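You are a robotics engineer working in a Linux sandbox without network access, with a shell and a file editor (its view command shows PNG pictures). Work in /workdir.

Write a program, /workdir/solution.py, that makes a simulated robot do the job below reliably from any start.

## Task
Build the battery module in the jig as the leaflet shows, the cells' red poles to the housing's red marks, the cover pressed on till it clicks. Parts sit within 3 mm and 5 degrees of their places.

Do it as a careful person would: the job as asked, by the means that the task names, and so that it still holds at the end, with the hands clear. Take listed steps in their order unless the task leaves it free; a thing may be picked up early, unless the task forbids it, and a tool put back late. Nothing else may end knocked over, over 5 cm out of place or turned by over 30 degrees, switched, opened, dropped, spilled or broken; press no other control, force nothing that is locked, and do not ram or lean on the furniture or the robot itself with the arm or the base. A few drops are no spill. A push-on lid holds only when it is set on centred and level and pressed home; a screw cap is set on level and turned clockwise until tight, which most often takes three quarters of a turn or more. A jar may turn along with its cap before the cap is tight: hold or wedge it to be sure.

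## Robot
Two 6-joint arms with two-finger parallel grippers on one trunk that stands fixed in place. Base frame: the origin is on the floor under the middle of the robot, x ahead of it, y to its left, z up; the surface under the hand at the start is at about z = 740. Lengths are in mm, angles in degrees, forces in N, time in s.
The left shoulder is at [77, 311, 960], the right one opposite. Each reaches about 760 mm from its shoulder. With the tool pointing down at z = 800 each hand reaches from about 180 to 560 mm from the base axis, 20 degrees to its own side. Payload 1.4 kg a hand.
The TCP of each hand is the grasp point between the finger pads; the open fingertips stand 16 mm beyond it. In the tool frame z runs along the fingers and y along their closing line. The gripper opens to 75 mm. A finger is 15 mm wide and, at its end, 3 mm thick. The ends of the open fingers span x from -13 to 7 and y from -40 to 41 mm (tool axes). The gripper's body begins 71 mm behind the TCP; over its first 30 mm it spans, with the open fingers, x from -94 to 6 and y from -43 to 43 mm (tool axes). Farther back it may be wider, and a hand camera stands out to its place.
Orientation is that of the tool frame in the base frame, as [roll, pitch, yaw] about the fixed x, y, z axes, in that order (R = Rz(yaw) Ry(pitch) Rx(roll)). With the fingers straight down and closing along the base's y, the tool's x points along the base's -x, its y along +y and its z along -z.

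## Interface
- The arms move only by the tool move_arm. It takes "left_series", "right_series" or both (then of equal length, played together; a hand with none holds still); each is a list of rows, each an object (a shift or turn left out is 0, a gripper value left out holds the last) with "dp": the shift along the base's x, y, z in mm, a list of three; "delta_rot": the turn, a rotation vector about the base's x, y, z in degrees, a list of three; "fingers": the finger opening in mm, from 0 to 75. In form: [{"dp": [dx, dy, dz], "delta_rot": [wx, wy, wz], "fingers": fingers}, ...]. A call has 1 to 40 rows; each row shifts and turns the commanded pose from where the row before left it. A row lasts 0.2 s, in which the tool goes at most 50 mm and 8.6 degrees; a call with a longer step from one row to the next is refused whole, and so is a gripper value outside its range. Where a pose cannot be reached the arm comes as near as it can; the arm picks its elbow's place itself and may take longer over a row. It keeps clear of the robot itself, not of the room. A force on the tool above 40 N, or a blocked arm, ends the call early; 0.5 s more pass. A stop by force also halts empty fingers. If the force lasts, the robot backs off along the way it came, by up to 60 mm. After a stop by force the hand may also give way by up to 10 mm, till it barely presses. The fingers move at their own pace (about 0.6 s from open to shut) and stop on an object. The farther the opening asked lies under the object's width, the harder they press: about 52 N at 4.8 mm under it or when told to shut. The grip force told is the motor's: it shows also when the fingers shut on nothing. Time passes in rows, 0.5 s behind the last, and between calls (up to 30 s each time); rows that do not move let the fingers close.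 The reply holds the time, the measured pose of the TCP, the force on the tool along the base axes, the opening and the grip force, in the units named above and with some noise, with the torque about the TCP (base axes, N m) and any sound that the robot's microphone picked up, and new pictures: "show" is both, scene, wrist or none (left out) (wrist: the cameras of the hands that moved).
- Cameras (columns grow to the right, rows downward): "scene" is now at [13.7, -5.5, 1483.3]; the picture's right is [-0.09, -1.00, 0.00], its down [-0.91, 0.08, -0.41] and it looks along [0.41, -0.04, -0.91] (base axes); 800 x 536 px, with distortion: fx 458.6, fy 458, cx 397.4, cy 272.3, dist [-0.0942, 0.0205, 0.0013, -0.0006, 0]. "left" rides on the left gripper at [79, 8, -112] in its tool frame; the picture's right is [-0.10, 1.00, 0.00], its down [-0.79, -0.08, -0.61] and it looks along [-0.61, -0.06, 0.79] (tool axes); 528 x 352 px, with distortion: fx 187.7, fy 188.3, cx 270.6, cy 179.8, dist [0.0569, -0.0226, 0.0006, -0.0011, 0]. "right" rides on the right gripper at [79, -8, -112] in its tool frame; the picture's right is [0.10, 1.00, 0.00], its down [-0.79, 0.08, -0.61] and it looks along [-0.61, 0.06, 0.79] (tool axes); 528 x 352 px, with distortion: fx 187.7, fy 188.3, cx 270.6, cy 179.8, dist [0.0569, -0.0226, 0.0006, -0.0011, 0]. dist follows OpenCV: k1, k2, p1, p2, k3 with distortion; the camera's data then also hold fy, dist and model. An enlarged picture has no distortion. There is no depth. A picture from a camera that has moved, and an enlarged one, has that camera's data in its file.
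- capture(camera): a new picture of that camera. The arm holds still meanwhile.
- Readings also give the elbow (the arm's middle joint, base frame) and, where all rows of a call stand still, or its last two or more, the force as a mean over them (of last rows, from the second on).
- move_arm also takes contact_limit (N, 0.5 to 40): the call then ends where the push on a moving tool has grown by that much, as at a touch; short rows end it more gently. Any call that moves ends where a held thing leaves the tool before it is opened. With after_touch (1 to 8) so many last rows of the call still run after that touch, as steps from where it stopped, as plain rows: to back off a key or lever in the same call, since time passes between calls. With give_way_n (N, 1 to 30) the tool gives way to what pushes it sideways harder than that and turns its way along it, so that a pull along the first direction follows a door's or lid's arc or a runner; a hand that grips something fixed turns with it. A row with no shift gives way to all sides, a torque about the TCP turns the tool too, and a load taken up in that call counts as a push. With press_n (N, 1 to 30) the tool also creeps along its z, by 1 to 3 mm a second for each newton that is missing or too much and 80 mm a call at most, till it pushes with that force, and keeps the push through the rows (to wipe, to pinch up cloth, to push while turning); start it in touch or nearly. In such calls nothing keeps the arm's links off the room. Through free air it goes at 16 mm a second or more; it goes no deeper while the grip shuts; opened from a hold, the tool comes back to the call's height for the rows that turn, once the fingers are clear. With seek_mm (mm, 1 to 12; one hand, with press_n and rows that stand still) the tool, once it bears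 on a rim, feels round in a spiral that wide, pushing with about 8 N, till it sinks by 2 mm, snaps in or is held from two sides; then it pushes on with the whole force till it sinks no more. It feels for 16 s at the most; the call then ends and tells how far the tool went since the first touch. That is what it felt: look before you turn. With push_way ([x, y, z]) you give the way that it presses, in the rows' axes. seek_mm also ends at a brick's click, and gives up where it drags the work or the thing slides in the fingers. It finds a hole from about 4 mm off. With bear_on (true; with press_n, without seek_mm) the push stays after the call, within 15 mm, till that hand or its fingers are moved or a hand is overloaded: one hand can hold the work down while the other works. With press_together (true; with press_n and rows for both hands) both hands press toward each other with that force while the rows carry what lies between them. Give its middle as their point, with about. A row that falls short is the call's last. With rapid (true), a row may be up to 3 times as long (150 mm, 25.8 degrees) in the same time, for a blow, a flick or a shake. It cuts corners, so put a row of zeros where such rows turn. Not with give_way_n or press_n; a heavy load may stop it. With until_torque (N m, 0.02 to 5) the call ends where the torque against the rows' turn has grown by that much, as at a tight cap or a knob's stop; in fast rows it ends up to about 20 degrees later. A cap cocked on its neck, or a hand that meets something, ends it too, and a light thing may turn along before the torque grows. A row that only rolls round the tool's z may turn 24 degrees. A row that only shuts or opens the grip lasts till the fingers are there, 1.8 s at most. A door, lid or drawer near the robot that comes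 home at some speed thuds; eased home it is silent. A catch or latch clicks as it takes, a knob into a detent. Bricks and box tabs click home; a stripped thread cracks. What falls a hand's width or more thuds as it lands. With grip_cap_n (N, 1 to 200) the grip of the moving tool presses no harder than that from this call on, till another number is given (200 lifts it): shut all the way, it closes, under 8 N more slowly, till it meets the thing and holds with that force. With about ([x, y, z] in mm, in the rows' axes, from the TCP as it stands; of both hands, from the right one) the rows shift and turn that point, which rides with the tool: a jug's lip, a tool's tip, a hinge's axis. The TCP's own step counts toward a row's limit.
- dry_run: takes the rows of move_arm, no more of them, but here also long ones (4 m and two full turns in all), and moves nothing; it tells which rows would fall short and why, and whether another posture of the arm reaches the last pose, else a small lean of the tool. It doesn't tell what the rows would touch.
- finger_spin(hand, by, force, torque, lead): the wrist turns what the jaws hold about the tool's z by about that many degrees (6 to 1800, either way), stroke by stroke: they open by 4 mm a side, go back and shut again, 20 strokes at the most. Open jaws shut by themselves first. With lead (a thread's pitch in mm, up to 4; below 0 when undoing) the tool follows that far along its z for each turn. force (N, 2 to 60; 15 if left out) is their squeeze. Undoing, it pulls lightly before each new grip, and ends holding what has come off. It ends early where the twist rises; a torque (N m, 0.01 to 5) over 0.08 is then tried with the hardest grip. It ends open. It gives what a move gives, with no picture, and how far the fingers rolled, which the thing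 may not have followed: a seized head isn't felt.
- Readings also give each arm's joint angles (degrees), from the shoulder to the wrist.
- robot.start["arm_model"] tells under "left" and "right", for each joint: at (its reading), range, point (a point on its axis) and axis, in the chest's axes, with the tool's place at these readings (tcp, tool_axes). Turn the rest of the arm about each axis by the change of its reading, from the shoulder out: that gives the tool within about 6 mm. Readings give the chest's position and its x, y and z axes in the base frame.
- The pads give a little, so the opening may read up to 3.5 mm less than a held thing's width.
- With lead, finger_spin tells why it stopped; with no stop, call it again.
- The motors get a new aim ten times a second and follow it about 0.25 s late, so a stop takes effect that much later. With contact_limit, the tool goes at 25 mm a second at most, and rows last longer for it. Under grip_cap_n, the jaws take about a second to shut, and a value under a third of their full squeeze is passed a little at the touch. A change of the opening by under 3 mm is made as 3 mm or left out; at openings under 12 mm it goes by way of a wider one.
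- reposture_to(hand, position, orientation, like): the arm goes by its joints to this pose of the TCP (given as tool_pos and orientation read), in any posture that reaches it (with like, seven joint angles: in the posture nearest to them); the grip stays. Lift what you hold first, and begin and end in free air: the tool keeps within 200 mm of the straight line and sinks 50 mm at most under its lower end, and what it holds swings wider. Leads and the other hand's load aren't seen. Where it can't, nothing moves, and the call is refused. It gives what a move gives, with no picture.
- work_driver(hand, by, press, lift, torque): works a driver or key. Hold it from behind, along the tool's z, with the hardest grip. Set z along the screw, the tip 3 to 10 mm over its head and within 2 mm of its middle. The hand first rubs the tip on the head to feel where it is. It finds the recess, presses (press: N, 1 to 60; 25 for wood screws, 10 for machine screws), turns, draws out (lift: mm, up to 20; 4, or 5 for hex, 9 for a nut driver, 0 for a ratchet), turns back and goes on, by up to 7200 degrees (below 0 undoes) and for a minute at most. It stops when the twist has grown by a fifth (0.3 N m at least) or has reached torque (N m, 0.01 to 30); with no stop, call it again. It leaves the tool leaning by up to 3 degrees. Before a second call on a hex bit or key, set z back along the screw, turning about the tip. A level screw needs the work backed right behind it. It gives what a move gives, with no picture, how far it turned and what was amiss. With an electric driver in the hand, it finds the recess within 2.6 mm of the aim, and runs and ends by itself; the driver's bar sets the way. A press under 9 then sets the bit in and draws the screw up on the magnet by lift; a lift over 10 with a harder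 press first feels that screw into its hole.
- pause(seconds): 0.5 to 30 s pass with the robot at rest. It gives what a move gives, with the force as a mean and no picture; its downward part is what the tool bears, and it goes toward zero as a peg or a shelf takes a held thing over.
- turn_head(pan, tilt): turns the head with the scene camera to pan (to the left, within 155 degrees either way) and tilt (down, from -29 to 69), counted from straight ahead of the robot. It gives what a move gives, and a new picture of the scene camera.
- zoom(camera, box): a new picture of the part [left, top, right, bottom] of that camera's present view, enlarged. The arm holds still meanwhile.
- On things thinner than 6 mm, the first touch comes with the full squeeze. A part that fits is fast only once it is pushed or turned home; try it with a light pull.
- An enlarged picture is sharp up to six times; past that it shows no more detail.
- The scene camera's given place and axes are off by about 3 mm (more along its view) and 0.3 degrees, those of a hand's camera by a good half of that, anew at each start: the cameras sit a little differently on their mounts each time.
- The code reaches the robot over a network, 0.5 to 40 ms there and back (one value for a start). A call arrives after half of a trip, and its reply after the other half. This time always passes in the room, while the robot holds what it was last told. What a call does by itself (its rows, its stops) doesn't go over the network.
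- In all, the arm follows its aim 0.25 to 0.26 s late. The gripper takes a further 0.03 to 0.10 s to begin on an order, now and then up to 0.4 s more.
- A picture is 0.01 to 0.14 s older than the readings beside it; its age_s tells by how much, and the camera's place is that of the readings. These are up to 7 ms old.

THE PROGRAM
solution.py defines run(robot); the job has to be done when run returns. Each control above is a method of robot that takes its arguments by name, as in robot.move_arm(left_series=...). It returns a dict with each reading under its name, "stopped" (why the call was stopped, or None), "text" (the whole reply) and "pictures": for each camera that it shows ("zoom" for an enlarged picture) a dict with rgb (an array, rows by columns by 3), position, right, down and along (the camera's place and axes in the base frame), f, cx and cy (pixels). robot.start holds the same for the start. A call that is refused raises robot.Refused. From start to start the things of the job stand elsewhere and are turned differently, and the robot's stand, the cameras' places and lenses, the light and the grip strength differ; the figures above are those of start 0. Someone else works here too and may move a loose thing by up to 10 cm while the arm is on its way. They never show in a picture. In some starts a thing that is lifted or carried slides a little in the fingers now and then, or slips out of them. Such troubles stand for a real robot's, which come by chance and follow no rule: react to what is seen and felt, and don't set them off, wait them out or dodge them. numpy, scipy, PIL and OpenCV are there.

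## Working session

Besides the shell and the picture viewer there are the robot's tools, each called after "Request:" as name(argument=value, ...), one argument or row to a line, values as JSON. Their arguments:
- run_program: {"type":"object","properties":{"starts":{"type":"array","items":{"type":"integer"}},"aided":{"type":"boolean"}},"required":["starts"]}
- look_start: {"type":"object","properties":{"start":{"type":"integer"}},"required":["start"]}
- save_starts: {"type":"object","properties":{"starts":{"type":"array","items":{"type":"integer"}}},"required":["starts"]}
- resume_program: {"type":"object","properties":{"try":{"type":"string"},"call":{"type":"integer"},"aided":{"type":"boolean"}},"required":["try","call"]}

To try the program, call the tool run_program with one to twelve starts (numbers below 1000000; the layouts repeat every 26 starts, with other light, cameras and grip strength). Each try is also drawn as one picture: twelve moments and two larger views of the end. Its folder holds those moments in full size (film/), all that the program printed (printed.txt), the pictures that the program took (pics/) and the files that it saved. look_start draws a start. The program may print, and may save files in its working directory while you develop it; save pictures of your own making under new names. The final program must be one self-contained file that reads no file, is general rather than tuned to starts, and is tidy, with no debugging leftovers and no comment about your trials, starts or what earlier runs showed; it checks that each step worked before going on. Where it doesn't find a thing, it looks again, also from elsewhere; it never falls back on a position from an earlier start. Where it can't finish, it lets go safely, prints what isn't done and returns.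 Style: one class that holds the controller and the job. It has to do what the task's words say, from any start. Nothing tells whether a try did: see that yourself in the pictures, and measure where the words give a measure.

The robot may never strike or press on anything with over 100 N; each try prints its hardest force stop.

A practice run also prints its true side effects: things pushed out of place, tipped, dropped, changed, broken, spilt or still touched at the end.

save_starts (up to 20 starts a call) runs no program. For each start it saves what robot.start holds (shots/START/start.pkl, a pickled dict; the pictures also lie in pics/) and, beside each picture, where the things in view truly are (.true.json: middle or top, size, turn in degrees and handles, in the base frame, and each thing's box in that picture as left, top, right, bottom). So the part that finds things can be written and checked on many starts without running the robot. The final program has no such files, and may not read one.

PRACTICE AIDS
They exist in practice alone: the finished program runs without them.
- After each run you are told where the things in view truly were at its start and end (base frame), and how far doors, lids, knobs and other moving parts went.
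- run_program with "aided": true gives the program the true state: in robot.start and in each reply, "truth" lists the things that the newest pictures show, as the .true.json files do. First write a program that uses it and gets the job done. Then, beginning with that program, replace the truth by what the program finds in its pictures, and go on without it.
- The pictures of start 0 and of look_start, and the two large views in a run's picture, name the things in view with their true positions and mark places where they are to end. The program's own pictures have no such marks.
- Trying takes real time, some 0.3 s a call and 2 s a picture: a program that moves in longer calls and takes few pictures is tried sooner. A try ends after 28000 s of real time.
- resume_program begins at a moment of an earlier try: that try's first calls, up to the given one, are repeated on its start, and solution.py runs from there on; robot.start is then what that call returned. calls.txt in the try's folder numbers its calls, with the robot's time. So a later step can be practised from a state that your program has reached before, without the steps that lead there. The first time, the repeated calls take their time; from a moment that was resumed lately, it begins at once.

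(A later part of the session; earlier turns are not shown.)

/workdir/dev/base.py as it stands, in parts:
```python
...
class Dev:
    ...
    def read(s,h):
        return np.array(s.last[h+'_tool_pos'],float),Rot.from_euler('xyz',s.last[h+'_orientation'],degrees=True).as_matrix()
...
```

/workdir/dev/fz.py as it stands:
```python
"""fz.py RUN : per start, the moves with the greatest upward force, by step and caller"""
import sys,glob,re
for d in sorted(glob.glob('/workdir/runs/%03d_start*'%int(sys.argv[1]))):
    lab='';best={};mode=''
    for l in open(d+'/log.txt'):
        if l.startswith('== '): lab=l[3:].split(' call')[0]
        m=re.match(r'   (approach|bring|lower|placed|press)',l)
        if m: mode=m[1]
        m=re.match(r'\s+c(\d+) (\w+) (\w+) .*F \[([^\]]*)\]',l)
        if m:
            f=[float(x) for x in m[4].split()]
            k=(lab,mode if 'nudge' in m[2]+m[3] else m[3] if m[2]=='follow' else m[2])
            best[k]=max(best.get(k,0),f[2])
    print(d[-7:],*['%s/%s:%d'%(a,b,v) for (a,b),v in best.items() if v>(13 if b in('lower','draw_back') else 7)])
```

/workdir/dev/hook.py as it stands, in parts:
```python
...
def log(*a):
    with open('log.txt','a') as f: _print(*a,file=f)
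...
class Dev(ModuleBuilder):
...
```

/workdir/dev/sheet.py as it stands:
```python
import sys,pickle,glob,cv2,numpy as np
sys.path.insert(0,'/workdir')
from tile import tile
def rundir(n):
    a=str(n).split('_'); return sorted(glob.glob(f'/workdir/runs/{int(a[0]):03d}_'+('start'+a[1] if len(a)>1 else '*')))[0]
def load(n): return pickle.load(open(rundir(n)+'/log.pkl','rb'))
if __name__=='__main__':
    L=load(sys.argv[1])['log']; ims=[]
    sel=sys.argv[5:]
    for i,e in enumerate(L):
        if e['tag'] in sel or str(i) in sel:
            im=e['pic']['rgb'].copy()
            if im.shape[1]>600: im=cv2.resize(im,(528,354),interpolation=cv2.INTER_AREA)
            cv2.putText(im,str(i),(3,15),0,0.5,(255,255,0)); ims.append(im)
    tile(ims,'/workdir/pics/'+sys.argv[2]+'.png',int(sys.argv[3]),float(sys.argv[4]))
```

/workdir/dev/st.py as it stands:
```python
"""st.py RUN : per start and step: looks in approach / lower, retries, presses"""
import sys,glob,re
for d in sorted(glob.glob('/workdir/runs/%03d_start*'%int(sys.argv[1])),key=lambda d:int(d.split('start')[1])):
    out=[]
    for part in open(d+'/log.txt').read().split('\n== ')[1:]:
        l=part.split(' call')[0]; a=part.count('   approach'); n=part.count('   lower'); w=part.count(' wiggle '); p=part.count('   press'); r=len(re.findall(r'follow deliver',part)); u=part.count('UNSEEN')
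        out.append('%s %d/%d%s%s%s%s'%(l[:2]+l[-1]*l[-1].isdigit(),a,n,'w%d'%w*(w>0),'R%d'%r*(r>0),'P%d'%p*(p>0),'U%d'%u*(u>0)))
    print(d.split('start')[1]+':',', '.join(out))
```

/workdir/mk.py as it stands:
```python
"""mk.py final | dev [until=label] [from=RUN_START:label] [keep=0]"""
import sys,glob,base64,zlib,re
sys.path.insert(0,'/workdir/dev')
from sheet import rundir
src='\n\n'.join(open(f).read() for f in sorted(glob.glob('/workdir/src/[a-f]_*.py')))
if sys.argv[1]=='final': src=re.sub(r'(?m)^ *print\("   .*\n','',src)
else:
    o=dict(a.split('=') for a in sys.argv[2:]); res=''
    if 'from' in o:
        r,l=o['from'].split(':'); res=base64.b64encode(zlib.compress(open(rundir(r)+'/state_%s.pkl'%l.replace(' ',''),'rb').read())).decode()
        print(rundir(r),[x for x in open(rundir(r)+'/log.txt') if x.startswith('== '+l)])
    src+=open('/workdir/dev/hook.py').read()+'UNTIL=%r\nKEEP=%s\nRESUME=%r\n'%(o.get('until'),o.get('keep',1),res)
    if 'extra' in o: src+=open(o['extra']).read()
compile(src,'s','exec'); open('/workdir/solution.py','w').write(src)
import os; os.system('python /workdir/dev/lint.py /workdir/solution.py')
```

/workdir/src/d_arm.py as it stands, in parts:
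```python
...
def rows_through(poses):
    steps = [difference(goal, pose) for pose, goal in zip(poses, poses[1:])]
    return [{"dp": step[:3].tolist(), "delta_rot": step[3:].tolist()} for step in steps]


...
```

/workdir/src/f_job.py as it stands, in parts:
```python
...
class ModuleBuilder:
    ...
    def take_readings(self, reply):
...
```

Request:
run_program(
  starts=[57,58,59,60,61,62,63,64,65,66,67,68],
)

```text
start 57: the program ran to its end; ended at 1302 s after 1564 calls; force stops 0; side effects: none; picture: runs/040_start57/film.png
truly, at the start (base frame, mm): prismatic cell middle [412.0, 165.0, 783.0], turned -80.0 degrees; prismatic cell middle [456.0, 215.0, 783.0], turned -107.0 degrees; prismatic cell middle [515.0, 156.0, 783.0], turned -59.0 degrees; prismatic cell middle [413.0, 44.0, 783.0], turned -49.0 degrees; cell separator middle [620.0, 231.0, 777.0], turned -90.0 degrees; cell separator middle [620.0, 184.0, 777.0], turned -90.0 degrees; cell separator middle [620.0, 139.0, 777.0], turned -90.0 degrees; pole frame middle [617.0, -220.0, 746.0], turned -99.0 degrees; sense board middle [529.0, -245.0, 762.0], turned -90.0 degrees; bus bar middle [489.0, -222.0, 757.0], turned -92.0 degrees; bus bar middle [487.0, -281.0, 757.0], turned -92.0 degrees; bus bar middle [492.0, -364.0, 757.0], turned -89.0 degrees; red terminal pillar middle [529.0, -330.0, 764.0], turned -90.0 degrees; black terminal pillar middle [529.0, -380.0, 764.0], turned -90.0 degrees; vented cover middle [647.0, -380.0, 777.0], turned -100.0 degrees
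truly, at the end (base frame, mm): prismatic cell middle [516.0, -90.0, 795.0], turned 90.0 degrees; prismatic cell middle [516.0, -63.0, 795.0], turned -90.0 degrees; prismatic cell middle [516.0, -36.0, 795.0], turned 90.0 degrees; prismatic cell middle [516.0, -9.0, 795.0], turned -90.0 degrees; pole frame middle [516.0, -50.0, 830.0], turned -90.0 degrees; sense board middle [516.0, -50.0, 834.0], turned -90.0 degrees; bus bar middle [533.0, -22.0, 836.0], turned -90.0 degrees; bus bar middle [534.0, -77.0, 836.0], turned -90.0 degrees; bus bar middle [499.0, -50.0, 836.0], turned -90.0 degrees; red terminal pillar middle [499.0, -9.0, 844.0], turned 10.0 degrees; black terminal pillar middle [499.0, -90.0, 844.0], turned 8.0 degrees; vented cover middle [515.0, -50.0, 829.0], turned -90.0 degrees
The module is built and its cover has clicked.

start 58: the program ran to its end; ended at 1205 s after 1529 calls; force stops 0; side effects: none; picture: runs/040_start58/film.png
truly, at the start (base frame, mm): prismatic cell middle [509.0, 327.0, 783.0], turned -64.0 degrees; prismatic cell middle [429.0, 252.0, 783.0], turned -129.0 degrees; prismatic cell middle [403.0, 97.0, 783.0], turned -66.0 degrees; prismatic cell middle [496.0, 102.0, 783.0], turned -101.0 degrees; cell separator middle [620.0, 231.0, 777.0], turned -90.0 degrees; cell separator middle [620.0, 184.0, 777.0], turned -90.0 degrees; cell separator middle [620.0, 139.0, 777.0], turned -90.0 degrees; pole frame middle [626.0, -255.0, 746.0], turned -100.0 degrees; sense board middle [512.0, -257.0, 755.0], turned -87.0 degrees; bus bar middle [476.0, -217.0, 757.0], turned -91.0 degrees; bus bar middle [480.0, -300.0, 757.0], turned -96.0 degrees; bus bar middle [486.0, -369.0, 757.0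], turned -89.0 degrees; red terminal pillar middle [529.0, -330.0, 764.0], turned -90.0 degrees; black terminal pillar middle [529.0, -380.0, 764.0], turned -90.0 degrees; vented cover middle [733.0, -333.0, 777.0], turned -100.0 degrees
truly, at the end (base frame, mm): prismatic cell middle [516.0, -63.0, 795.0], turned -90.0 degrees; prismatic cell middle [516.0, -36.0, 795.0], turned 90.0 degrees; prismatic cell middle [516.0, -9.0, 795.0], turned -90.0 degrees; prismatic cell middle [515.0, -90.0, 795.0], turned 90.0 degrees; pole frame middle [516.0, -50.0, 830.0], turned -90.0 degrees; sense board middle [516.0, -51.0, 834.0], turned -90.0 degrees; bus bar middle [533.0, -22.0, 836.0], turned -89.0 degrees; bus bar middle [533.0, -77.0, 836.0], turned -91.0 degrees; bus bar middle [500.0, -50.0, 836.0], turned -90.0 degrees; red terminal pillar middle [499.0, -8.0, 844.0], turned 11.0 degrees; black terminal pillar middle [499.0, -90.0, 844.0], turned 11.0 degrees; vented cover middle [515.0, -50.0, 829.0], turned -90.0 degrees
bar 2: the bar is no longer where it was seen
The module is built and its cover has clicked.

start 59: the program ran to its end; ended at 1787 s after 1986 calls; force stops 0; side effects: none; picture: runs/040_start59/film.png
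truly, at the start (base frame, mm): prismatic cell middle [396.0, 190.0, 783.0], turned -94.0 degrees; prismatic cell middle [483.0, 215.0, 783.0], turned -84.0 degrees; prismatic cell middle [381.0, 41.0, 783.0], turned -74.0 degrees; prismatic cell middle [504.0, 117.0, 783.0], turned -83.0 degrees; cell separator middle [620.0, 231.0, 777.0], turned -90.0 degrees; cell separator middle [620.0, 184.0, 777.0], turned -90.0 degrees; cell separator middle [620.0, 139.0, 777.0], turned -90.0 degrees; pole frame middle [637.0, -232.0, 746.0], turned -118.0 degrees; sense board middle [529.0, -245.0, 762.0], turned -90.0 degrees; bus bar middle [497.0, -221.0, 757.0], turned -87.0 degrees; bus bar middle [477.0, -304.0, 757.0], turned -89.0 degrees; bus bar middle [491.0, -367.0, 757.0], turned -89.0 degrees; red terminal pillar middle [529.0, -330.0, 764.0], turned -90.0 degrees; black terminal pillar middle [529.0, -380.0, 764.0], turned -90.0 degrees; vented cover middle [643.0, -373.0, 777.0], turned -99.0 degrees
truly, at the end (base frame, mm): prismatic cell middle [516.0, -91.0, 795.0], turned 90.0 degrees; prismatic cell middle [516.0, -64.0, 795.0], turned -90.0 degrees; prismatic cell middle [516.0, -10.0, 795.0], turned -90.0 degrees; prismatic cell middle [516.0, -37.0, 795.0], turned 90.0 degrees; pole frame middle [516.0, -51.0, 830.0], turned -90.0 degrees; sense board middle [515.0, -51.0, 834.0], turned -90.0 degrees; bus bar middle [533.0, -23.0, 836.0], turned -91.0 degrees; bus bar middle [534.0, -78.0, 836.0], turned -90.0 degrees; bus bar middle [499.0, -50.0, 836.0], turned -90.0 degrees; red terminal pillar middle [499.0, -10.0, 844.0], turned 1.0 degrees; black terminal pillar middle [499.0, -91.0, 844.0], turned 10.0 degrees; vented cover middle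 [515.0, -50.0, 829.0], turned -90.0 degrees
cell 4: the cell slipped out of the fingers
cell 2: the cell slipped out of the fingers
cell 2: the cell slipped out of the fingers
The module is built and its cover has clicked.

start 60: the program ran to its end; ended at 1219 s after 1512 calls; force stops 0; side effects: none; picture: runs/040_start60/film.png
truly, at the start (base frame, mm): prismatic cell middle [389.0, 209.0, 783.0], turned -94.0 degrees; prismatic cell middle [393.0, 149.0, 783.0], turned -75.0 degrees; prismatic cell middle [489.0, 158.0, 783.0], turned -77.0 degrees; prismatic cell middle [384.0, 47.0, 783.0], turned -110.0 degrees; cell separator middle [620.0, 231.0, 777.0], turned -90.0 degrees; cell separator middle [620.0, 184.0, 777.0], turned -90.0 degrees; cell separator middle [620.0, 139.0, 777.0], turned -90.0 degrees; pole frame middle [625.0, -203.0, 746.0], turned -81.0 degrees; sense board middle [529.0, -245.0, 762.0], turned -90.0 degrees; bus bar middle [487.0, -238.0, 757.0], turned -81.0 degrees; bus bar middle [479.0, -295.0, 757.0], turned -90.0 degrees; bus bar middle [487.0, -356.0, 757.0], turned -88.0 degrees; red terminal pillar middle [529.0, -330.0, 764.0], turned -90.0 degrees; black terminal pillar middle [529.0, -380.0, 764.0], turned -90.0 degrees; vented cover middle [701.0, -391.0, 777.0], turned -107.0 degrees
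truly, at the end (base frame, mm): prismatic cell middle [516.0, -64.0, 795.0], turned -90.0 degrees; prismatic cell middle [516.0, -91.0, 795.0], turned 90.0 degrees; prismatic cell middle [516.0, -37.0, 795.0], turned 90.0 degrees; prismatic cell middle [516.0, -10.0, 795.0], turned -90.0 degrees; pole frame middle [515.0, -51.0, 830.0], turned 90.0 degrees; sense board middle [516.0, -51.0, 834.0], turned -90.0 degrees; bus bar middle [534.0, -23.0, 836.0], turned -90.0 degrees; bus bar middle [533.0, -78.0, 836.0], turned -90.0 degrees; bus bar middle [499.0, -50.0, 836.0], turned -90.0 degrees; red terminal pillar middle [500.0, -10.0, 844.0], turned 8.0 degrees; black terminal pillar middle [500.0, -91.0, 844.0], turned 11.0 degrees; vented cover middle [515.0, -50.0, 829.0], turned -90.0 degrees
bar 2: the bar is no longer where it was seen
The module is built and its cover has clicked.

start 61: the program ran to its end; ended at 1230 s after 1576 calls; force stops 0; side effects: none; picture: runs/040_start61/film.png
truly, at the start (base frame, mm): prismatic cell middle [475.0, 308.0, 783.0], turned -49.0 degrees; prismatic cell middle [520.0, 244.0, 783.0], turned -70.0 degrees; prismatic cell middle [446.0, 193.0, 783.0], turned -85.0 degrees; prismatic cell middle [425.0, 99.0, 783.0], turned -112.0 degrees; cell separator middle [620.0, 231.0, 777.0], turned -90.0 degrees; cell separator middle [620.0, 184.0, 777.0], turned -90.0 degrees; cell separator middle [620.0, 139.0, 777.0], turned -90.0 degrees; pole frame middle [623.0, -193.0, 746.0], turned -53.0 degrees; sense board middle [529.0, -245.0, 762.0], turned -90.0 degrees; bus bar middle [484.0, -219.0, 757.0], turned -87.0 degrees; bus bar middle [487.0, -306.0, 757.0], turned -78.0 degrees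; bus bar middle [479.0, -367.0, 757.0], turned -90.0 degrees; red terminal pillar middle [529.0, -330.0, 764.0], turned -90.0 degrees; black terminal pillar middle [529.0, -380.0, 764.0], turned -90.0 degrees; vented cover middle [630.0, -391.0, 777.0], turned -89.0 degrees
truly, at the end (base frame, mm): prismatic cell middle [516.0, -64.0, 795.0], turned -90.0 degrees; prismatic cell middle [516.0, -91.0, 795.0], turned 90.0 degrees; prismatic cell middle [516.0, -9.0, 795.0], turned -90.0 degrees; pole frame middle [516.0, -51.0, 830.0], turned 90.0 degrees; sense board middle [516.0, -51.0, 834.0], turned -90.0 degrees; bus bar middle [533.0, -23.0, 836.0], turned -90.0 degrees; bus bar middle [533.0, -78.0, 836.0], turned -90.0 degrees; bus bar middle [499.0, -50.0, 836.0], turned -89.0 degrees; red terminal pillar middle [498.0, -9.0, 844.0], turned 9.0 degrees; black terminal pillar middle [499.0, -91.0, 844.0], turned 12.0 degrees; vented cover middle [515.0, -50.0, 829.0], turned -90.0 degrees
The module is built and its cover has clicked.

start 62: the program ran to its end; ended at 1242 s after 1554 calls; force stops 0; side effects: none; picture: runs/040_start62/film.png
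truly, at the start (base frame, mm): prismatic cell middle [408.0, 160.0, 783.0], turned -100.0 degrees; prismatic cell middle [394.0, 234.0, 783.0], turned -107.0 degrees; prismatic cell middle [484.0, 162.0, 783.0], turned -88.0 degrees; prismatic cell middle [535.0, 95.0, 783.0], turned -87.0 degrees; cell separator middle [620.0, 231.0, 777.0], turned -90.0 degrees; cell separator middle [620.0, 184.0, 777.0], turned -90.0 degrees; cell separator middle [620.0, 139.0, 777.0], turned -90.0 degrees; pole frame middle [612.0, -292.0, 746.0], turned -90.0 degrees; sense board middle [529.0, -245.0, 762.0], turned -90.0 degrees; bus bar middle [479.0, -223.0, 757.0], turned -90.0 degrees; bus bar middle [485.0, -281.0, 757.0], turned -85.0 degrees; bus bar middle [483.0, -370.0, 757.0], turned -92.0 degrees; red terminal pillar middle [529.0, -330.0, 764.0], turned -90.0 degrees; black terminal pillar middle [529.0, -380.0, 764.0], turned -90.0 degrees; vented cover middle [769.0, -327.0, 777.0], turned -92.0 degrees
truly, at the end (base frame, mm): prismatic cell middle [516.0, -10.0, 795.0], turned -90.0 degrees; prismatic cell middle [516.0, -64.0, 795.0], turned -90.0 degrees; prismatic cell middle [516.0, -37.0, 795.0], turned 90.0 degrees; prismatic cell middle [516.0, -91.0, 795.0], turned 90.0 degrees; pole frame middle [516.0, -51.0, 830.0], turned -90.0 degrees; sense board middle [516.0, -51.0, 834.0], turned -90.0 degrees; bus bar middle [533.0, -23.0, 836.0], turned -90.0 degrees; bus bar middle [533.0, -77.0, 836.0], turned -89.0 degrees; bus bar middle [499.0, -50.0, 836.0], turned -90.0 degrees; red terminal pillar middle [499.0, -9.0, 844.0], turned 6.0 degrees; black terminal pillar middle [499.0, -91.0, 844.0], turned 10.0 degrees; vented cover middle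 [515.0, -50.0, 829.0], turned -90.0 degrees
The module is built and its cover has clicked.

start 63: the program ran to its end; ended at 1170 s after 1502 calls; force stops 0; side effects: none; picture: runs/040_start63/film.png
truly, at the start (base frame, mm): prismatic cell middle [403.0, 246.0, 783.0], turned -121.0 degrees; prismatic cell middle [511.0, 243.0, 783.0], turned -77.0 degrees; prismatic cell middle [502.0, 155.0, 783.0], turned -108.0 degrees; prismatic cell middle [474.0, 96.0, 783.0], turned -110.0 degrees; cell separator middle [620.0, 231.0, 777.0], turned -90.0 degrees; cell separator middle [620.0, 184.0, 777.0], turned -90.0 degrees; cell separator middle [620.0, 139.0, 777.0], turned -90.0 degrees; pole frame middle [607.0, -234.0, 746.0], turned -89.0 degrees; sense board middle [529.0, -245.0, 762.0], turned -90.0 degrees; bus bar middle [487.0, -234.0, 757.0], turned -87.0 degrees; bus bar middle [486.0, -296.0, 757.0], turned -89.0 degrees; bus bar middle [489.0, -361.0, 757.0], turned -79.0 degrees; red terminal pillar middle [529.0, -330.0, 764.0], turned -90.0 degrees; black terminal pillar middle [529.0, -380.0, 764.0], turned -90.0 degrees; vented cover middle [623.0, -418.0, 777.0], turned -102.0 degrees
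truly, at the end (base frame, mm): prismatic cell middle [516.0, -37.0, 795.0], turned 90.0 degrees; prismatic cell middle [516.0, -10.0, 795.0], turned -90.0 degrees; pole frame middle [516.0, -50.0, 830.0], turned 90.0 degrees; sense board middle [516.0, -51.0, 834.0], turned -90.0 degrees; bus bar middle [534.0, -23.0, 836.0], turned -90.0 degrees; bus bar middle [533.0, -77.0, 836.0], turned -90.0 degrees; bus bar middle [499.0, -50.0, 836.0], turned -90.0 degrees; red terminal pillar middle [500.0, -9.0, 844.0], turned 8.0 degrees; black terminal pillar middle [499.0, -91.0, 844.0], turned 13.0 degrees; vented cover middle [515.0, -50.0, 829.0], turned -90.0 degrees
The module is built and its cover has clicked.

start 64: the program ran to its end; ended at 1405 s after 1754 calls; force stops 0; side effects: none; picture: runs/040_start64/film.png
truly, at the start (base frame, mm): prismatic cell middle [514.0, 306.0, 783.0], turned -124.0 degrees; prismatic cell middle [418.0, 182.0, 783.0], turned -115.0 degrees; prismatic cell middle [529.0, 207.0, 783.0], turned -63.0 degrees; prismatic cell middle [533.0, 78.0, 783.0], turned -70.0 degrees; cell separator middle [620.0, 231.0, 777.0], turned -90.0 degrees; cell separator middle [620.0, 184.0, 777.0], turned -90.0 degrees; cell separator middle [620.0, 139.0, 777.0], turned -90.0 degrees; pole frame middle [616.0, -198.0, 746.0], turned -71.0 degrees; sense board middle [529.0, -245.0, 762.0], turned -90.0 degrees; bus bar middle [482.0, -228.0, 757.0], turned -97.0 degrees; bus bar middle [486.0, -292.0, 757.0], turned -74.0 degrees; bus bar middle [482.0, -369.0, 757.0], turned -82.0 degrees; red terminal pillar middle [529.0, -330.0, 764.0], turned -90.0 degrees; black terminal pillar middle [529.0,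 -380.0, 764.0], turned -90.0 degrees; vented cover middle [675.0, -410.0, 777.0], turned -64.0 degrees
truly, at the end (base frame, mm): prismatic cell middle [516.0, -63.0, 795.0], turned -90.0 degrees; prismatic cell middle [516.0, -90.0, 795.0], turned 90.0 degrees; prismatic cell middle [516.0, -10.0, 795.0], turned -90.0 degrees; pole frame middle [516.0, -51.0, 830.0], turned 90.0 degrees; sense board middle [516.0, -51.0, 834.0], turned -90.0 degrees; bus bar middle [534.0, -23.0, 836.0], turned -90.0 degrees; bus bar middle [533.0, -77.0, 836.0], turned -90.0 degrees; bus bar middle [499.0, -49.0, 836.0], turned -89.0 degrees; red terminal pillar middle [499.0, -9.0, 844.0], turned 11.0 degrees; black terminal pillar middle [499.0, -91.0, 844.0], turned 10.0 degrees; vented cover middle [515.0, -50.0, 829.0], turned -90.0 degrees
cell 4: the cell slipped out of the fingers
The module is built and its cover has clicked.

start 65: the program ran to its end; ended at 1279 s after 1550 calls; force stops 0; side effects: none; picture: runs/040_start65/film.png
truly, at the start (base frame, mm): prismatic cell middle [399.0, 227.0, 783.0], turned -71.0 degrees; prismatic cell middle [515.0, 257.0, 783.0], turned -101.0 degrees; prismatic cell middle [522.0, 184.0, 783.0], turned -109.0 degrees; prismatic cell middle [423.0, 99.0, 783.0], turned -78.0 degrees; cell separator middle [620.0, 231.0, 777.0], turned -90.0 degrees; cell separator middle [620.0, 184.0, 777.0], turned -90.0 degrees; cell separator middle [620.0, 139.0, 777.0], turned -90.0 degrees; pole frame middle [608.0, -248.0, 746.0], turned -91.0 degrees; sense board middle [529.0, -245.0, 762.0], turned -90.0 degrees; bus bar middle [480.0, -223.0, 757.0], turned -92.0 degrees; bus bar middle [493.0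, -302.0, 757.0], turned -98.0 degrees; bus bar middle [479.0, -367.0, 757.0], turned -90.0 degrees; red terminal pillar middle [529.0, -330.0, 764.0], turned -90.0 degrees; black terminal pillar middle [529.0, -380.0, 764.0], turned -90.0 degrees; vented cover middle [626.0, -404.0, 777.0], turned -81.0 degrees
truly, at the end (base frame, mm): prismatic cell middle [516.0, -91.0, 795.0], turned 90.0 degrees; prismatic cell middle [516.0, -37.0, 795.0], turned 90.0 degrees; prismatic cell middle [516.0, -10.0, 795.0], turned -90.0 degrees; pole frame middle [516.0, -51.0, 830.0], turned 90.0 degrees; sense board middle [516.0, -51.0, 834.0], turned -91.0 degrees; bus bar middle [533.0, -23.0, 836.0], turned -89.0 degrees; bus bar middle [533.0, -77.0, 836.0], turned -88.0 degrees; red terminal pillar middle [499.0, -9.0, 844.0], turned 12.0 degrees; black terminal pillar middle [500.0, -91.0, 844.0], turned 15.0 degrees; vented cover middle [515.0, -50.0, 829.0], turned -90.0 degrees
The module is built and its cover has clicked.

start 66: the program ran to its end; ended at 1219 s after 1531 calls; force stops 0; side effects: none; picture: runs/040_start66/film.png
truly, at the start (base frame, mm): prismatic cell middle [496.0, 274.0, 783.0], turned -116.0 degrees; prismatic cell middle [434.0, 214.0, 783.0], turned -69.0 degrees; prismatic cell middle [426.0, 148.0, 783.0], turned -108.0 degrees; prismatic cell middle [397.0, -6.0, 783.0], turned -110.0 degrees; cell separator middle [620.0, 231.0, 777.0], turned -90.0 degrees; cell separator middle [620.0, 184.0, 777.0], turned -90.0 degrees; cell separator middle [620.0, 139.0, 777.0], turned -90.0 degrees; pole frame middle [632.0, -203.0, 746.0], turned -81.0 degrees; sense board middle [529.0, -245.0, 762.0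], turned -90.0 degrees; bus bar middle [479.0, -236.0, 757.0], turned -96.0 degrees; bus bar middle [486.0, -309.0, 757.0], turned -68.0 degrees; bus bar middle [479.0, -367.0, 757.0], turned -90.0 degrees; red terminal pillar middle [529.0, -330.0, 764.0], turned -90.0 degrees; black terminal pillar middle [529.0, -380.0, 764.0], turned -90.0 degrees; vented cover middle [617.0, -403.0, 777.0], turned -91.0 degrees
truly, at the end (base frame, mm): prismatic cell middle [516.0, -36.0, 795.0], turned 90.0 degrees; prismatic cell middle [516.0, -90.0, 795.0], turned 90.0 degrees; prismatic cell middle [516.0, -9.0, 795.0], turned -90.0 degrees; pole frame middle [516.0, -49.0, 830.0], turned 90.0 degrees; sense board middle [516.0, -50.0, 834.0], turned -91.0 degrees; bus bar middle [533.0, -22.0, 836.0], turned -89.0 degrees; bus bar middle [533.0, -76.0, 836.0], turned -90.0 degrees; bus bar middle [499.0, -49.0, 836.0], turned -91.0 degrees; red terminal pillar middle [500.0, -9.0, 844.0], turned 8.0 degrees; black terminal pillar middle [499.0, -90.0, 844.0], turned 12.0 degrees; vented cover middle [515.0, -50.0, 829.0], turned -90.0 degrees
The module is built and its cover has clicked.

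start 67: the program ran to its end; ended at 1243 s after 1505 calls; force stops 0; side effects: none; picture: runs/040_start67/film.png
truly, at the start (base frame, mm): prismatic cell middle [462.0, 278.0, 783.0], turned -61.0 degrees; prismatic cell middle [506.0, 205.0, 783.0], turned -92.0 degrees; prismatic cell middle [414.0, 52.0, 783.0], turned -121.0 degrees; prismatic cell middle [512.0, 108.0, 783.0], turned -105.0 degrees; cell separator middle [620.0, 231.0, 777.0], turned -90.0 degrees; cell separator middle [620.0, 184.0, 777.0], turned -90.0 degrees; cell separator middle [620.0, 139.0, 777.0], turned -90.0 degrees; pole frame middle [648.0, -217.0, 746.0], turned -68.0 degrees; sense board middle [529.0, -245.0, 762.0], turned -90.0 degrees; bus bar middle [495.0, -233.0, 757.0], turned -91.0 degrees; bus bar middle [487.0, -302.0, 757.0], turned -73.0 degrees; bus bar middle [479.0, -368.0, 757.0], turned -84.0 degrees; red terminal pillar middle [529.0, -330.0, 764.0], turned -90.0 degrees; black terminal pillar middle [529.0, -380.0, 764.0], turned -90.0 degrees; vented cover middle [627.0, -388.0, 777.0], turned -107.0 degrees; four-cell housing middle [515.0, -50.0, 799.0], turned -90.0 degrees
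truly, at the end (base frame, mm): prismatic cell middle [516.0, -64.0, 795.0], turned -91.0 degrees; prismatic cell middle [516.0, -37.0, 795.0], turned 90.0 degrees; prismatic cell middle [516.0, -10.0, 795.0], turned -90.0 degrees; prismatic cell middle [516.0, -91.0, 795.0], turned 90.0 degrees; cell separator middle [516.0, -77.0, 793.0], turned -90.0 degrees; cell separator middle [515.0, -50.0, 793.0], turned -91.0 degrees; cell separator middle [515.0, -23.0, 793.0], turned -90.0 degrees; pole frame middle [516.0, -50.0, 830.0], turned 90.0 degrees; sense board middle [516.0, -50.0, 834.0], turned -90.0 degrees; bus bar middle [533.0, -23.0, 836.0], turned -91.0 degrees; bus bar middle [534.0, -78.0, 836.0], turned -90.0 degrees; bus bar middle [499.0, -50.0, 836.0], turned -90.0 degrees; red terminal pillar middle [499.0, -10.0, 844.0], turned 7.0 degrees; black terminal pillar middle [499.0, -90.0, 844.0], turned 8.0 degrees; vented cover middle [515.0, -50.0, 829.0], turned -90.0 degrees
The module is built and its cover has clicked.

start 68: the program ran to its end; ended at 1231 s after 1561 calls; force stops 0; side effects: none; picture: runs/040_start68/film.png
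truly, at the start (base frame, mm): prismatic cell middle [362.0, 272.0, 783.0], turned -118.0 degrees; prismatic cell middle [486.0, 235.0, 783.0], turned -61.0 degrees; prismatic cell middle [421.0, 92.0, 783.0], turned -84.0 degrees; prismatic cell middle [406.0, 32.0, 783.0], turned -94.0 degrees; cell separator middle [620.0, 231.0, 777.0], turned -90.0 degrees; cell separator middle [620.0, 184.0, 777.0], turned -90.0 degrees; cell separator middle [620.0, 139.0, 777.0], turned -90.0 degrees; pole frame middle [639.0, -204.0, 746.0], turned -65.0 degrees; sense board middle [529.0, -245.0, 762.0], turned -90.0 degrees; bus bar middle [490.0, -219.0, 757.0], turned -97.0 degrees; bus bar middle [491.0, -281.0, 757.0], turned -82.0 degrees; bus bar middle [478.0, -360.0, 757.0], turned -89.0 degrees; red terminal pillar middle [529.0, -330.0, 764.0], turned -90.0 degrees; black terminal pillar middle [529.0, -380.0, 764.0], turned -90.0 degrees; vented cover middle [704.0, -401.0, 777.0], turned -80.0 degrees
truly, at the end (base frame, mm): prismatic cell middle [516.0, -64.0, 795.0], turned -90.0 degrees; prismatic cell middle [516.0, -37.0, 795.0], turned 90.0 degrees; prismatic cell middle [516.0, -90.0, 795.0], turned 90.0 degrees; prismatic cell middle [516.0, -10.0, 795.0], turned -90.0 degrees; pole frame middle [516.0, -51.0, 830.0], turned 90.0 degrees; sense board middle [516.0, -50.0, 834.0], turned -90.0 degrees; bus bar middle [533.0, -24.0, 836.0], turned -90.0 degrees; bus bar middle [534.0, -77.0, 836.0], turned -90.0 degrees; bus bar middle [499.0, -50.0, 836.0], turned -90.0 degrees; red terminal pillar middle [499.0, -10.0, 844.0], turned 4.0 degrees; black terminal pillar middle [499.0, -90.0, 844.0], turned 11.0 degrees; vented cover middle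 [515.0, -50.0, 829.0], turned -90.0 degrees
The module is built and its cover has clicked.
```

```bash
cd /workdir; python dev/st.py 40; python dev/fz.py 40; for s in 57 58 59 60 61 62 63 64 65 66 67 68; do awk -v s=$s '/^==/{l=$2" "$3} /placed/{gsub(/[\[\]]/," "); if ($2*$2+$3*$3>3 || $4*$4>1.5 || $8<0.5) print s,l,$0}' runs/040_start$s/log.txt; done
```

```text
57: ce1 9/30, ce4 11/27, ce2 9/28, ce3 9/26, se1 5/25, se2 4/22, se3 4/24, fr 4/17, bo 4/17, ba1 4/16, ba3 4/17, ba2 4/17, re 4/17, bl 5/18, co 4/27P8U2
58: ce1 4/18, ce4 9/26, ce2 8/24, ce3 10/26, se1 4/24, se2 4/25, se3 4/27, fr 4/19, bo 8/17, ba1 6/15, ba3 5/17, ba2 9/16, re 4/25w2, bl 5/17, co 5/29P7U2
59: ce1 7/20, ce4 19/56w3, ce2 27/58, ce3 8/36, se1 4/26, se2 4/25, se3 4/21, fr 4/20, bo 5/17, ba1 9/18, ba3 4/18, ba2 4/17, re 7/18, bl 4/16, co 4/28P6U2
60: ce1 8/19, ce4 8/28, ce2 8/25, ce3 8/27, se1 5/27, se2 4/22, se3 4/20, fr 5/19, bo 5/18, ba1 6/18, ba3 5/17, ba2 6/16, re 4/17, bl 4/17, co 4/29P6U2
61: ce1 5/20, ce4 9/27, ce2 9/26, ce3 8/27, se1 4/24, se2 4/26, se3 5/23, fr 8/31, bo 5/17, ba1 6/17, ba3 4/20, ba2 7/17, re 4/18, bl 4/16, co 4/28P7U2
62: ce1 11/29, ce4 9/27, ce2 9/28, ce3 8/27, se1 4/26, se2 4/25, se3 4/26, fr 4/18, bo 4/17, ba1 4/17, ba3 4/18, ba2 5/17, re 5/17, bl 4/16, co 4/30P8U2
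63: ce1 5/17, ce4 10/26, ce2 10/25, ce3 9/30, se1 5/25, se2 4/23, se3 4/27, fr 4/20, bo 8/18, ba1 4/15, ba3 5/17, ba2 5/19, re 4/19, bl 5/16, co 4/28P6U2
64: ce1 8/30, ce4 18/32, ce2 9/30, ce3 8/27, se1 4/25, se2 6/26, se3 5/28, fr 8/18, bo 4/17, ba1 8/21, ba3 7/18, ba2 5/17, re 6/26R1, bl 7/16, co 5/29P7U2
65: ce1 5/17, ce4 9/27, ce2 8/26, ce3 10/27, se1 5/25, se2 4/24, se3 4/22, fr 6/16, bo 4/17, ba1 5/22w1, ba3 4/33w2R1, ba2 4/18, re 4/18, bl 4/18, co 3/27P7U2
66: ce1 5/18, ce4 9/26, ce2 9/28, ce3 9/29, se1 5/29, se2 4/27, se3 4/23, fr 6/20, bo 4/16, ba1 5/16, ba3 9/16, ba2 9/18, re 4/18, bl 4/17, co 4/28P10U2
67: ce1 5/21, ce4 9/27, ce2 8/29, ce3 9/28, se1 4/24, se2 5/24, se3 4/23, fr 6/17, bo 4/18, ba1 4/16, ba3 4/17, ba2 5/18, re 5/19, bl 4/15, co 4/30P7U2
68: ce1 5/18, ce4 10/27, ce2 8/26, ce3 8/28U2, se1 5/27, se2 7/23, se3 4/22, fr 11/28, bo 5/16, ba1 5/17, ba3 4/17, ba2 5/17, re 7/20, bl 4/15, co 5/28P9U2
start57 cover/press:17
start58 cover/press:13
start59 cell 4/wiggle:9 cover/press:14
start60 cover/press:15
start61 cover/press:16
start62 cover/press:13
start63 cover/set_fingers:7 cover/press:16
start64 cover/press:17
start65 cover/press:15
start66 cell 4/set_fingers:7 cover/set_fingers:7 cover/press:19
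start67 frame/approach:7 cover/press:15
start68 cover/set_fingers:10 cover/press:20
57 separator 3    placed  -1.7 -1.2 -0.5 -0.   0.  -2.   0.8108108108108109
57 bar 1    placed   0.5  0.2  0.  -0.   0.   0.6  0.4489795918367347
57 cover call    placed  -0.4  0.   1.4  0.1  0.  -0.2  0.9475357710651828
59 separator 1    placed  -1.7 -0.8 -0.1  0.   0.1 -1.2  0.7777777777777778
59 separator 3    placed  -0.7  0.2 -0.7  0.1  0.1  0.4  0.4827586206896552
59 cover call    placed  -0.   0.1  1.3  0.1  0.1  0.4  0.9454277286135693
61 separator 2    placed  -2.   0.6 -0.6 -0.1  0.1  1.5  0.7083333333333334
62 cover call    placed  -0.3  0.2  1.3  0.   0.1  0.3  0.9356223175965666
63 bar 1    placed   0.9  0.4 -0.1 -0.1  0.1  1.7  0.42857142857142855
63 cover call    placed  -0.3 -0.1  1.3 -0.   0.1 -0.1  0.940251572327044
64 separator 2    placed  -1.6  1.  -0.9 -0.   0.1  2.5  0.7619047619047619
66 separator 2    placed  -1.5  0.1 -0.7 -0.1  0.1 -0.8  0.4642857142857143
67 separator 2    placed  -1.6  0.7 -0.7  0.1  0.1  1.7  0.68
68 separator 3    placed  -0.8  0.1 -0.6  0.1 -0.  -0.5  0.4642857142857143
68 cover call    placed  -0.1  0.5  1.3  0.1 -0.   0.2  0.9080717488789237
```

```bash
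cd /workdir; rm -rf runs/040_*/pics; for f in runs/03[0-4]*/log.txt runs/040*/log.txt; do grep -B2 "slipped out" $f | grep -E '^ +c[0-9]+' | grep -E ' w [0-9]\.|left the' | awk -v f=${f:5:11} '{print f,$0}' | sed -E 's/ +/ /g' | cut -c1-125; done; grep -h "has cell" runs/040_start{59,64}/log.txt | grep -E ' 75[0-9]\.[0-9]? +-?[0-9]{2}' | cut -c1-100
```

```text
030_start0/ c75 follow travel r 18 [374.6 53.3 902.3] F [-0.7 0.8 -2.5] w 0.0 40.2 stopped in row 5 (right hand): the held th
030_start0/ c391 follow travel r 33 [368.3 -3. 934.3] F [0.2 0.7 0.1] w 0.0 39.8 stopped in row 6 (right hand): the held thin
031_start15 c90 follow travel r 17 [399.3 48.7 938.6] F [0.3 0.1 0. ] w 0.0 45.5 stopped in row 6 (right hand): the held thin
031_start32 c294 follow travel l 38 [426.1 250.1 929.7] F [-0.8 0.4 -1.9] w 0.0 44.6 stopped in row 6 (left hand): the held t
032_start0/ c565 set_fingers _tr l 2 [604.8 149.9 887.8] F [ 0.1 -0.7 -2. ] w 0.0 39.6 
032_start1/ c857 set_fingers _tr r 2 [ 643.2 -141. 847.1] F [ 3.4 1. -2.3] w 0.0 42.1 
032_start1/ c1430 set_fingers _tr r 2 [ 735.6 -299.1 896.3] F [-4.5 0.8 -2.1] w 0.0 37.2 
032_start2/ c1036 set_fingers _tr r 2 [ 513.2 -216.2 851.4] F [ 4.6 0.8 -1.6] w 0.0 36.8 
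032_start3/ c1040 set_fingers _tr r 2 [ 473.1 -206.4 852. ] F [ 4.6 0.5 -0.8] w 0.0 36.3 
032_start5/ c1294 set_fingers _tr r 2 [ 508.7 -318.2 859.7] F [ 4.8 -0.8 -2.1] w 0.0 42.2 
032_start5/ c1526 set_fingers _tr r 2 [ 636.1 -365.4 892.3] F [ 5.1 -0.6 -1.2] w 0.0 39.9 
032_start6/ c760 set_fingers _tr l 2 [608.5 247.4 879.7] F [ 7.2 -0.9 -1.9] w 0.0 44.8 
032_start7/ c988 set_fingers _tr r 2 [ 613.7 -210. 835.6] F [ 8.2 -0.1 -0.2] w 0.0 40.7 
032_start7/ c1441 set_fingers _tr r 2 [ 524.4 -363.9 858.1] F [ 8.3 -0.6 0.1] w 0.0 40.6 
032_start8/ c951 set_fingers _tr r 2 [ 510.6 -217.9 855.4] F [ 6. 1.8 -0.8] w 0.0 41.2 
032_start8/ c1173 set_fingers _tr r 2 [ 464.6 -280.5 851.1] F [ 4.2 -0.5 -1.6] w 0.0 44.0 
034_start38 c471 follow travel l 30 [359.8 -47.7 825.6] F [-0.4 -0.4 2.2] w 0.0 46.3 stopped in row 30 (left hand): the held 
034_start56 c146 follow travel l 27 [507.9 124.3 919.3] F [ 0.6 -0.6 -0.9] w 0.0 38.5 stopped in row 6 (left hand): the held 
040_start59 c224 follow travel r 39 [365. -62.8 930.2] F [ 0.7 0.8 -3.3] w 0.0 40.9 stopped in row 6 (right hand): the held t
040_start59 c506 follow travel r 35 [368. -16.1 946.8] F [-0.2 -0.2 0.9] w 0.0 40.7 stopped in row 7 (right hand): the held t
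040_start59 c544 follow travel r 34 [365.1 -95.4 822. ] F [-0.4 -0.5 -0.3] w 0.0 36.0 stopped in row 34 (right hand): the hel
040_start64 c255 follow nudge r 2 [442.9 -74.4 878.1] F [0.4 0.5 0.7] w 0.0 45.0 stopped in row 1 (right hand): the held thin
   has cell [436.3  81.6 750.9 -89.4  12.6 -12.6] cell:0.91/125 
   has cell [385.7 -72.  750.9  29.7 110.3 110.3] cell:0.91/127 
   has cell [436.3  81.6 750.9 -89.4  12.6 -12.6] cell:0.91/125 
   has cell [436.3  81.6 750.9 -89.4  12.6 -12.6] cell:0.91/125 
   has cell [436.3  81.6 750.9 -89.4  12.6 -12.6] cell:0.91/125 
   has cell [392.2 -67.1 750.9  52.2 -90.9 -90.9] cell:0.95/128 
```

```bash
cd /workdir; cat > dev/drop3.py <<'EOF'

_send=Dev.send; _left=[3]; _rng=[None]
def _s(s,arm,aims,fingers=None):
    if _rng[0] is None: _rng[0]=np.random.default_rng(int(abs(sum(s.robot.start['left_tool_pos'])*977+s.robot.start['pictures']['scene']['f']*1000)))
    r=_rng[0]
    if arm.held and arm.held.name in _NAMES and len(aims)>10 and _left[0] and sys._getframe(2).f_code.co_name=='travel' and r.random()<_P:
        _left[0]-=1; n=min(40,len(aims)); k=int(r.choice([5,6,7,r.integers(6,n),r.integers(6,n),n]))
        rows=rows_through([arm.aim]+aims[:k]); rows[-2]['fingers']=min(75,arm.opening+12)
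        s.take_readings(s.robot.move_arm(**{arm.side+'_series':rows})); arm.aim=aims[k-1]; log('   INJECTED',k,n,arm.read[:3,3])
        return _send(s,arm,[arm.aim]*2,0)
    return _send(s,arm,aims,fingers)
Dev.send=_s
_NAMES,_P_=('cell',),0.4
EOF
sed -i 's/r.random()<_P:/r.random()<_P_:/' dev/drop3.py; python mk.py dev "until=separator 1" extra=dev/drop3.py
```

```text
(no output)
```

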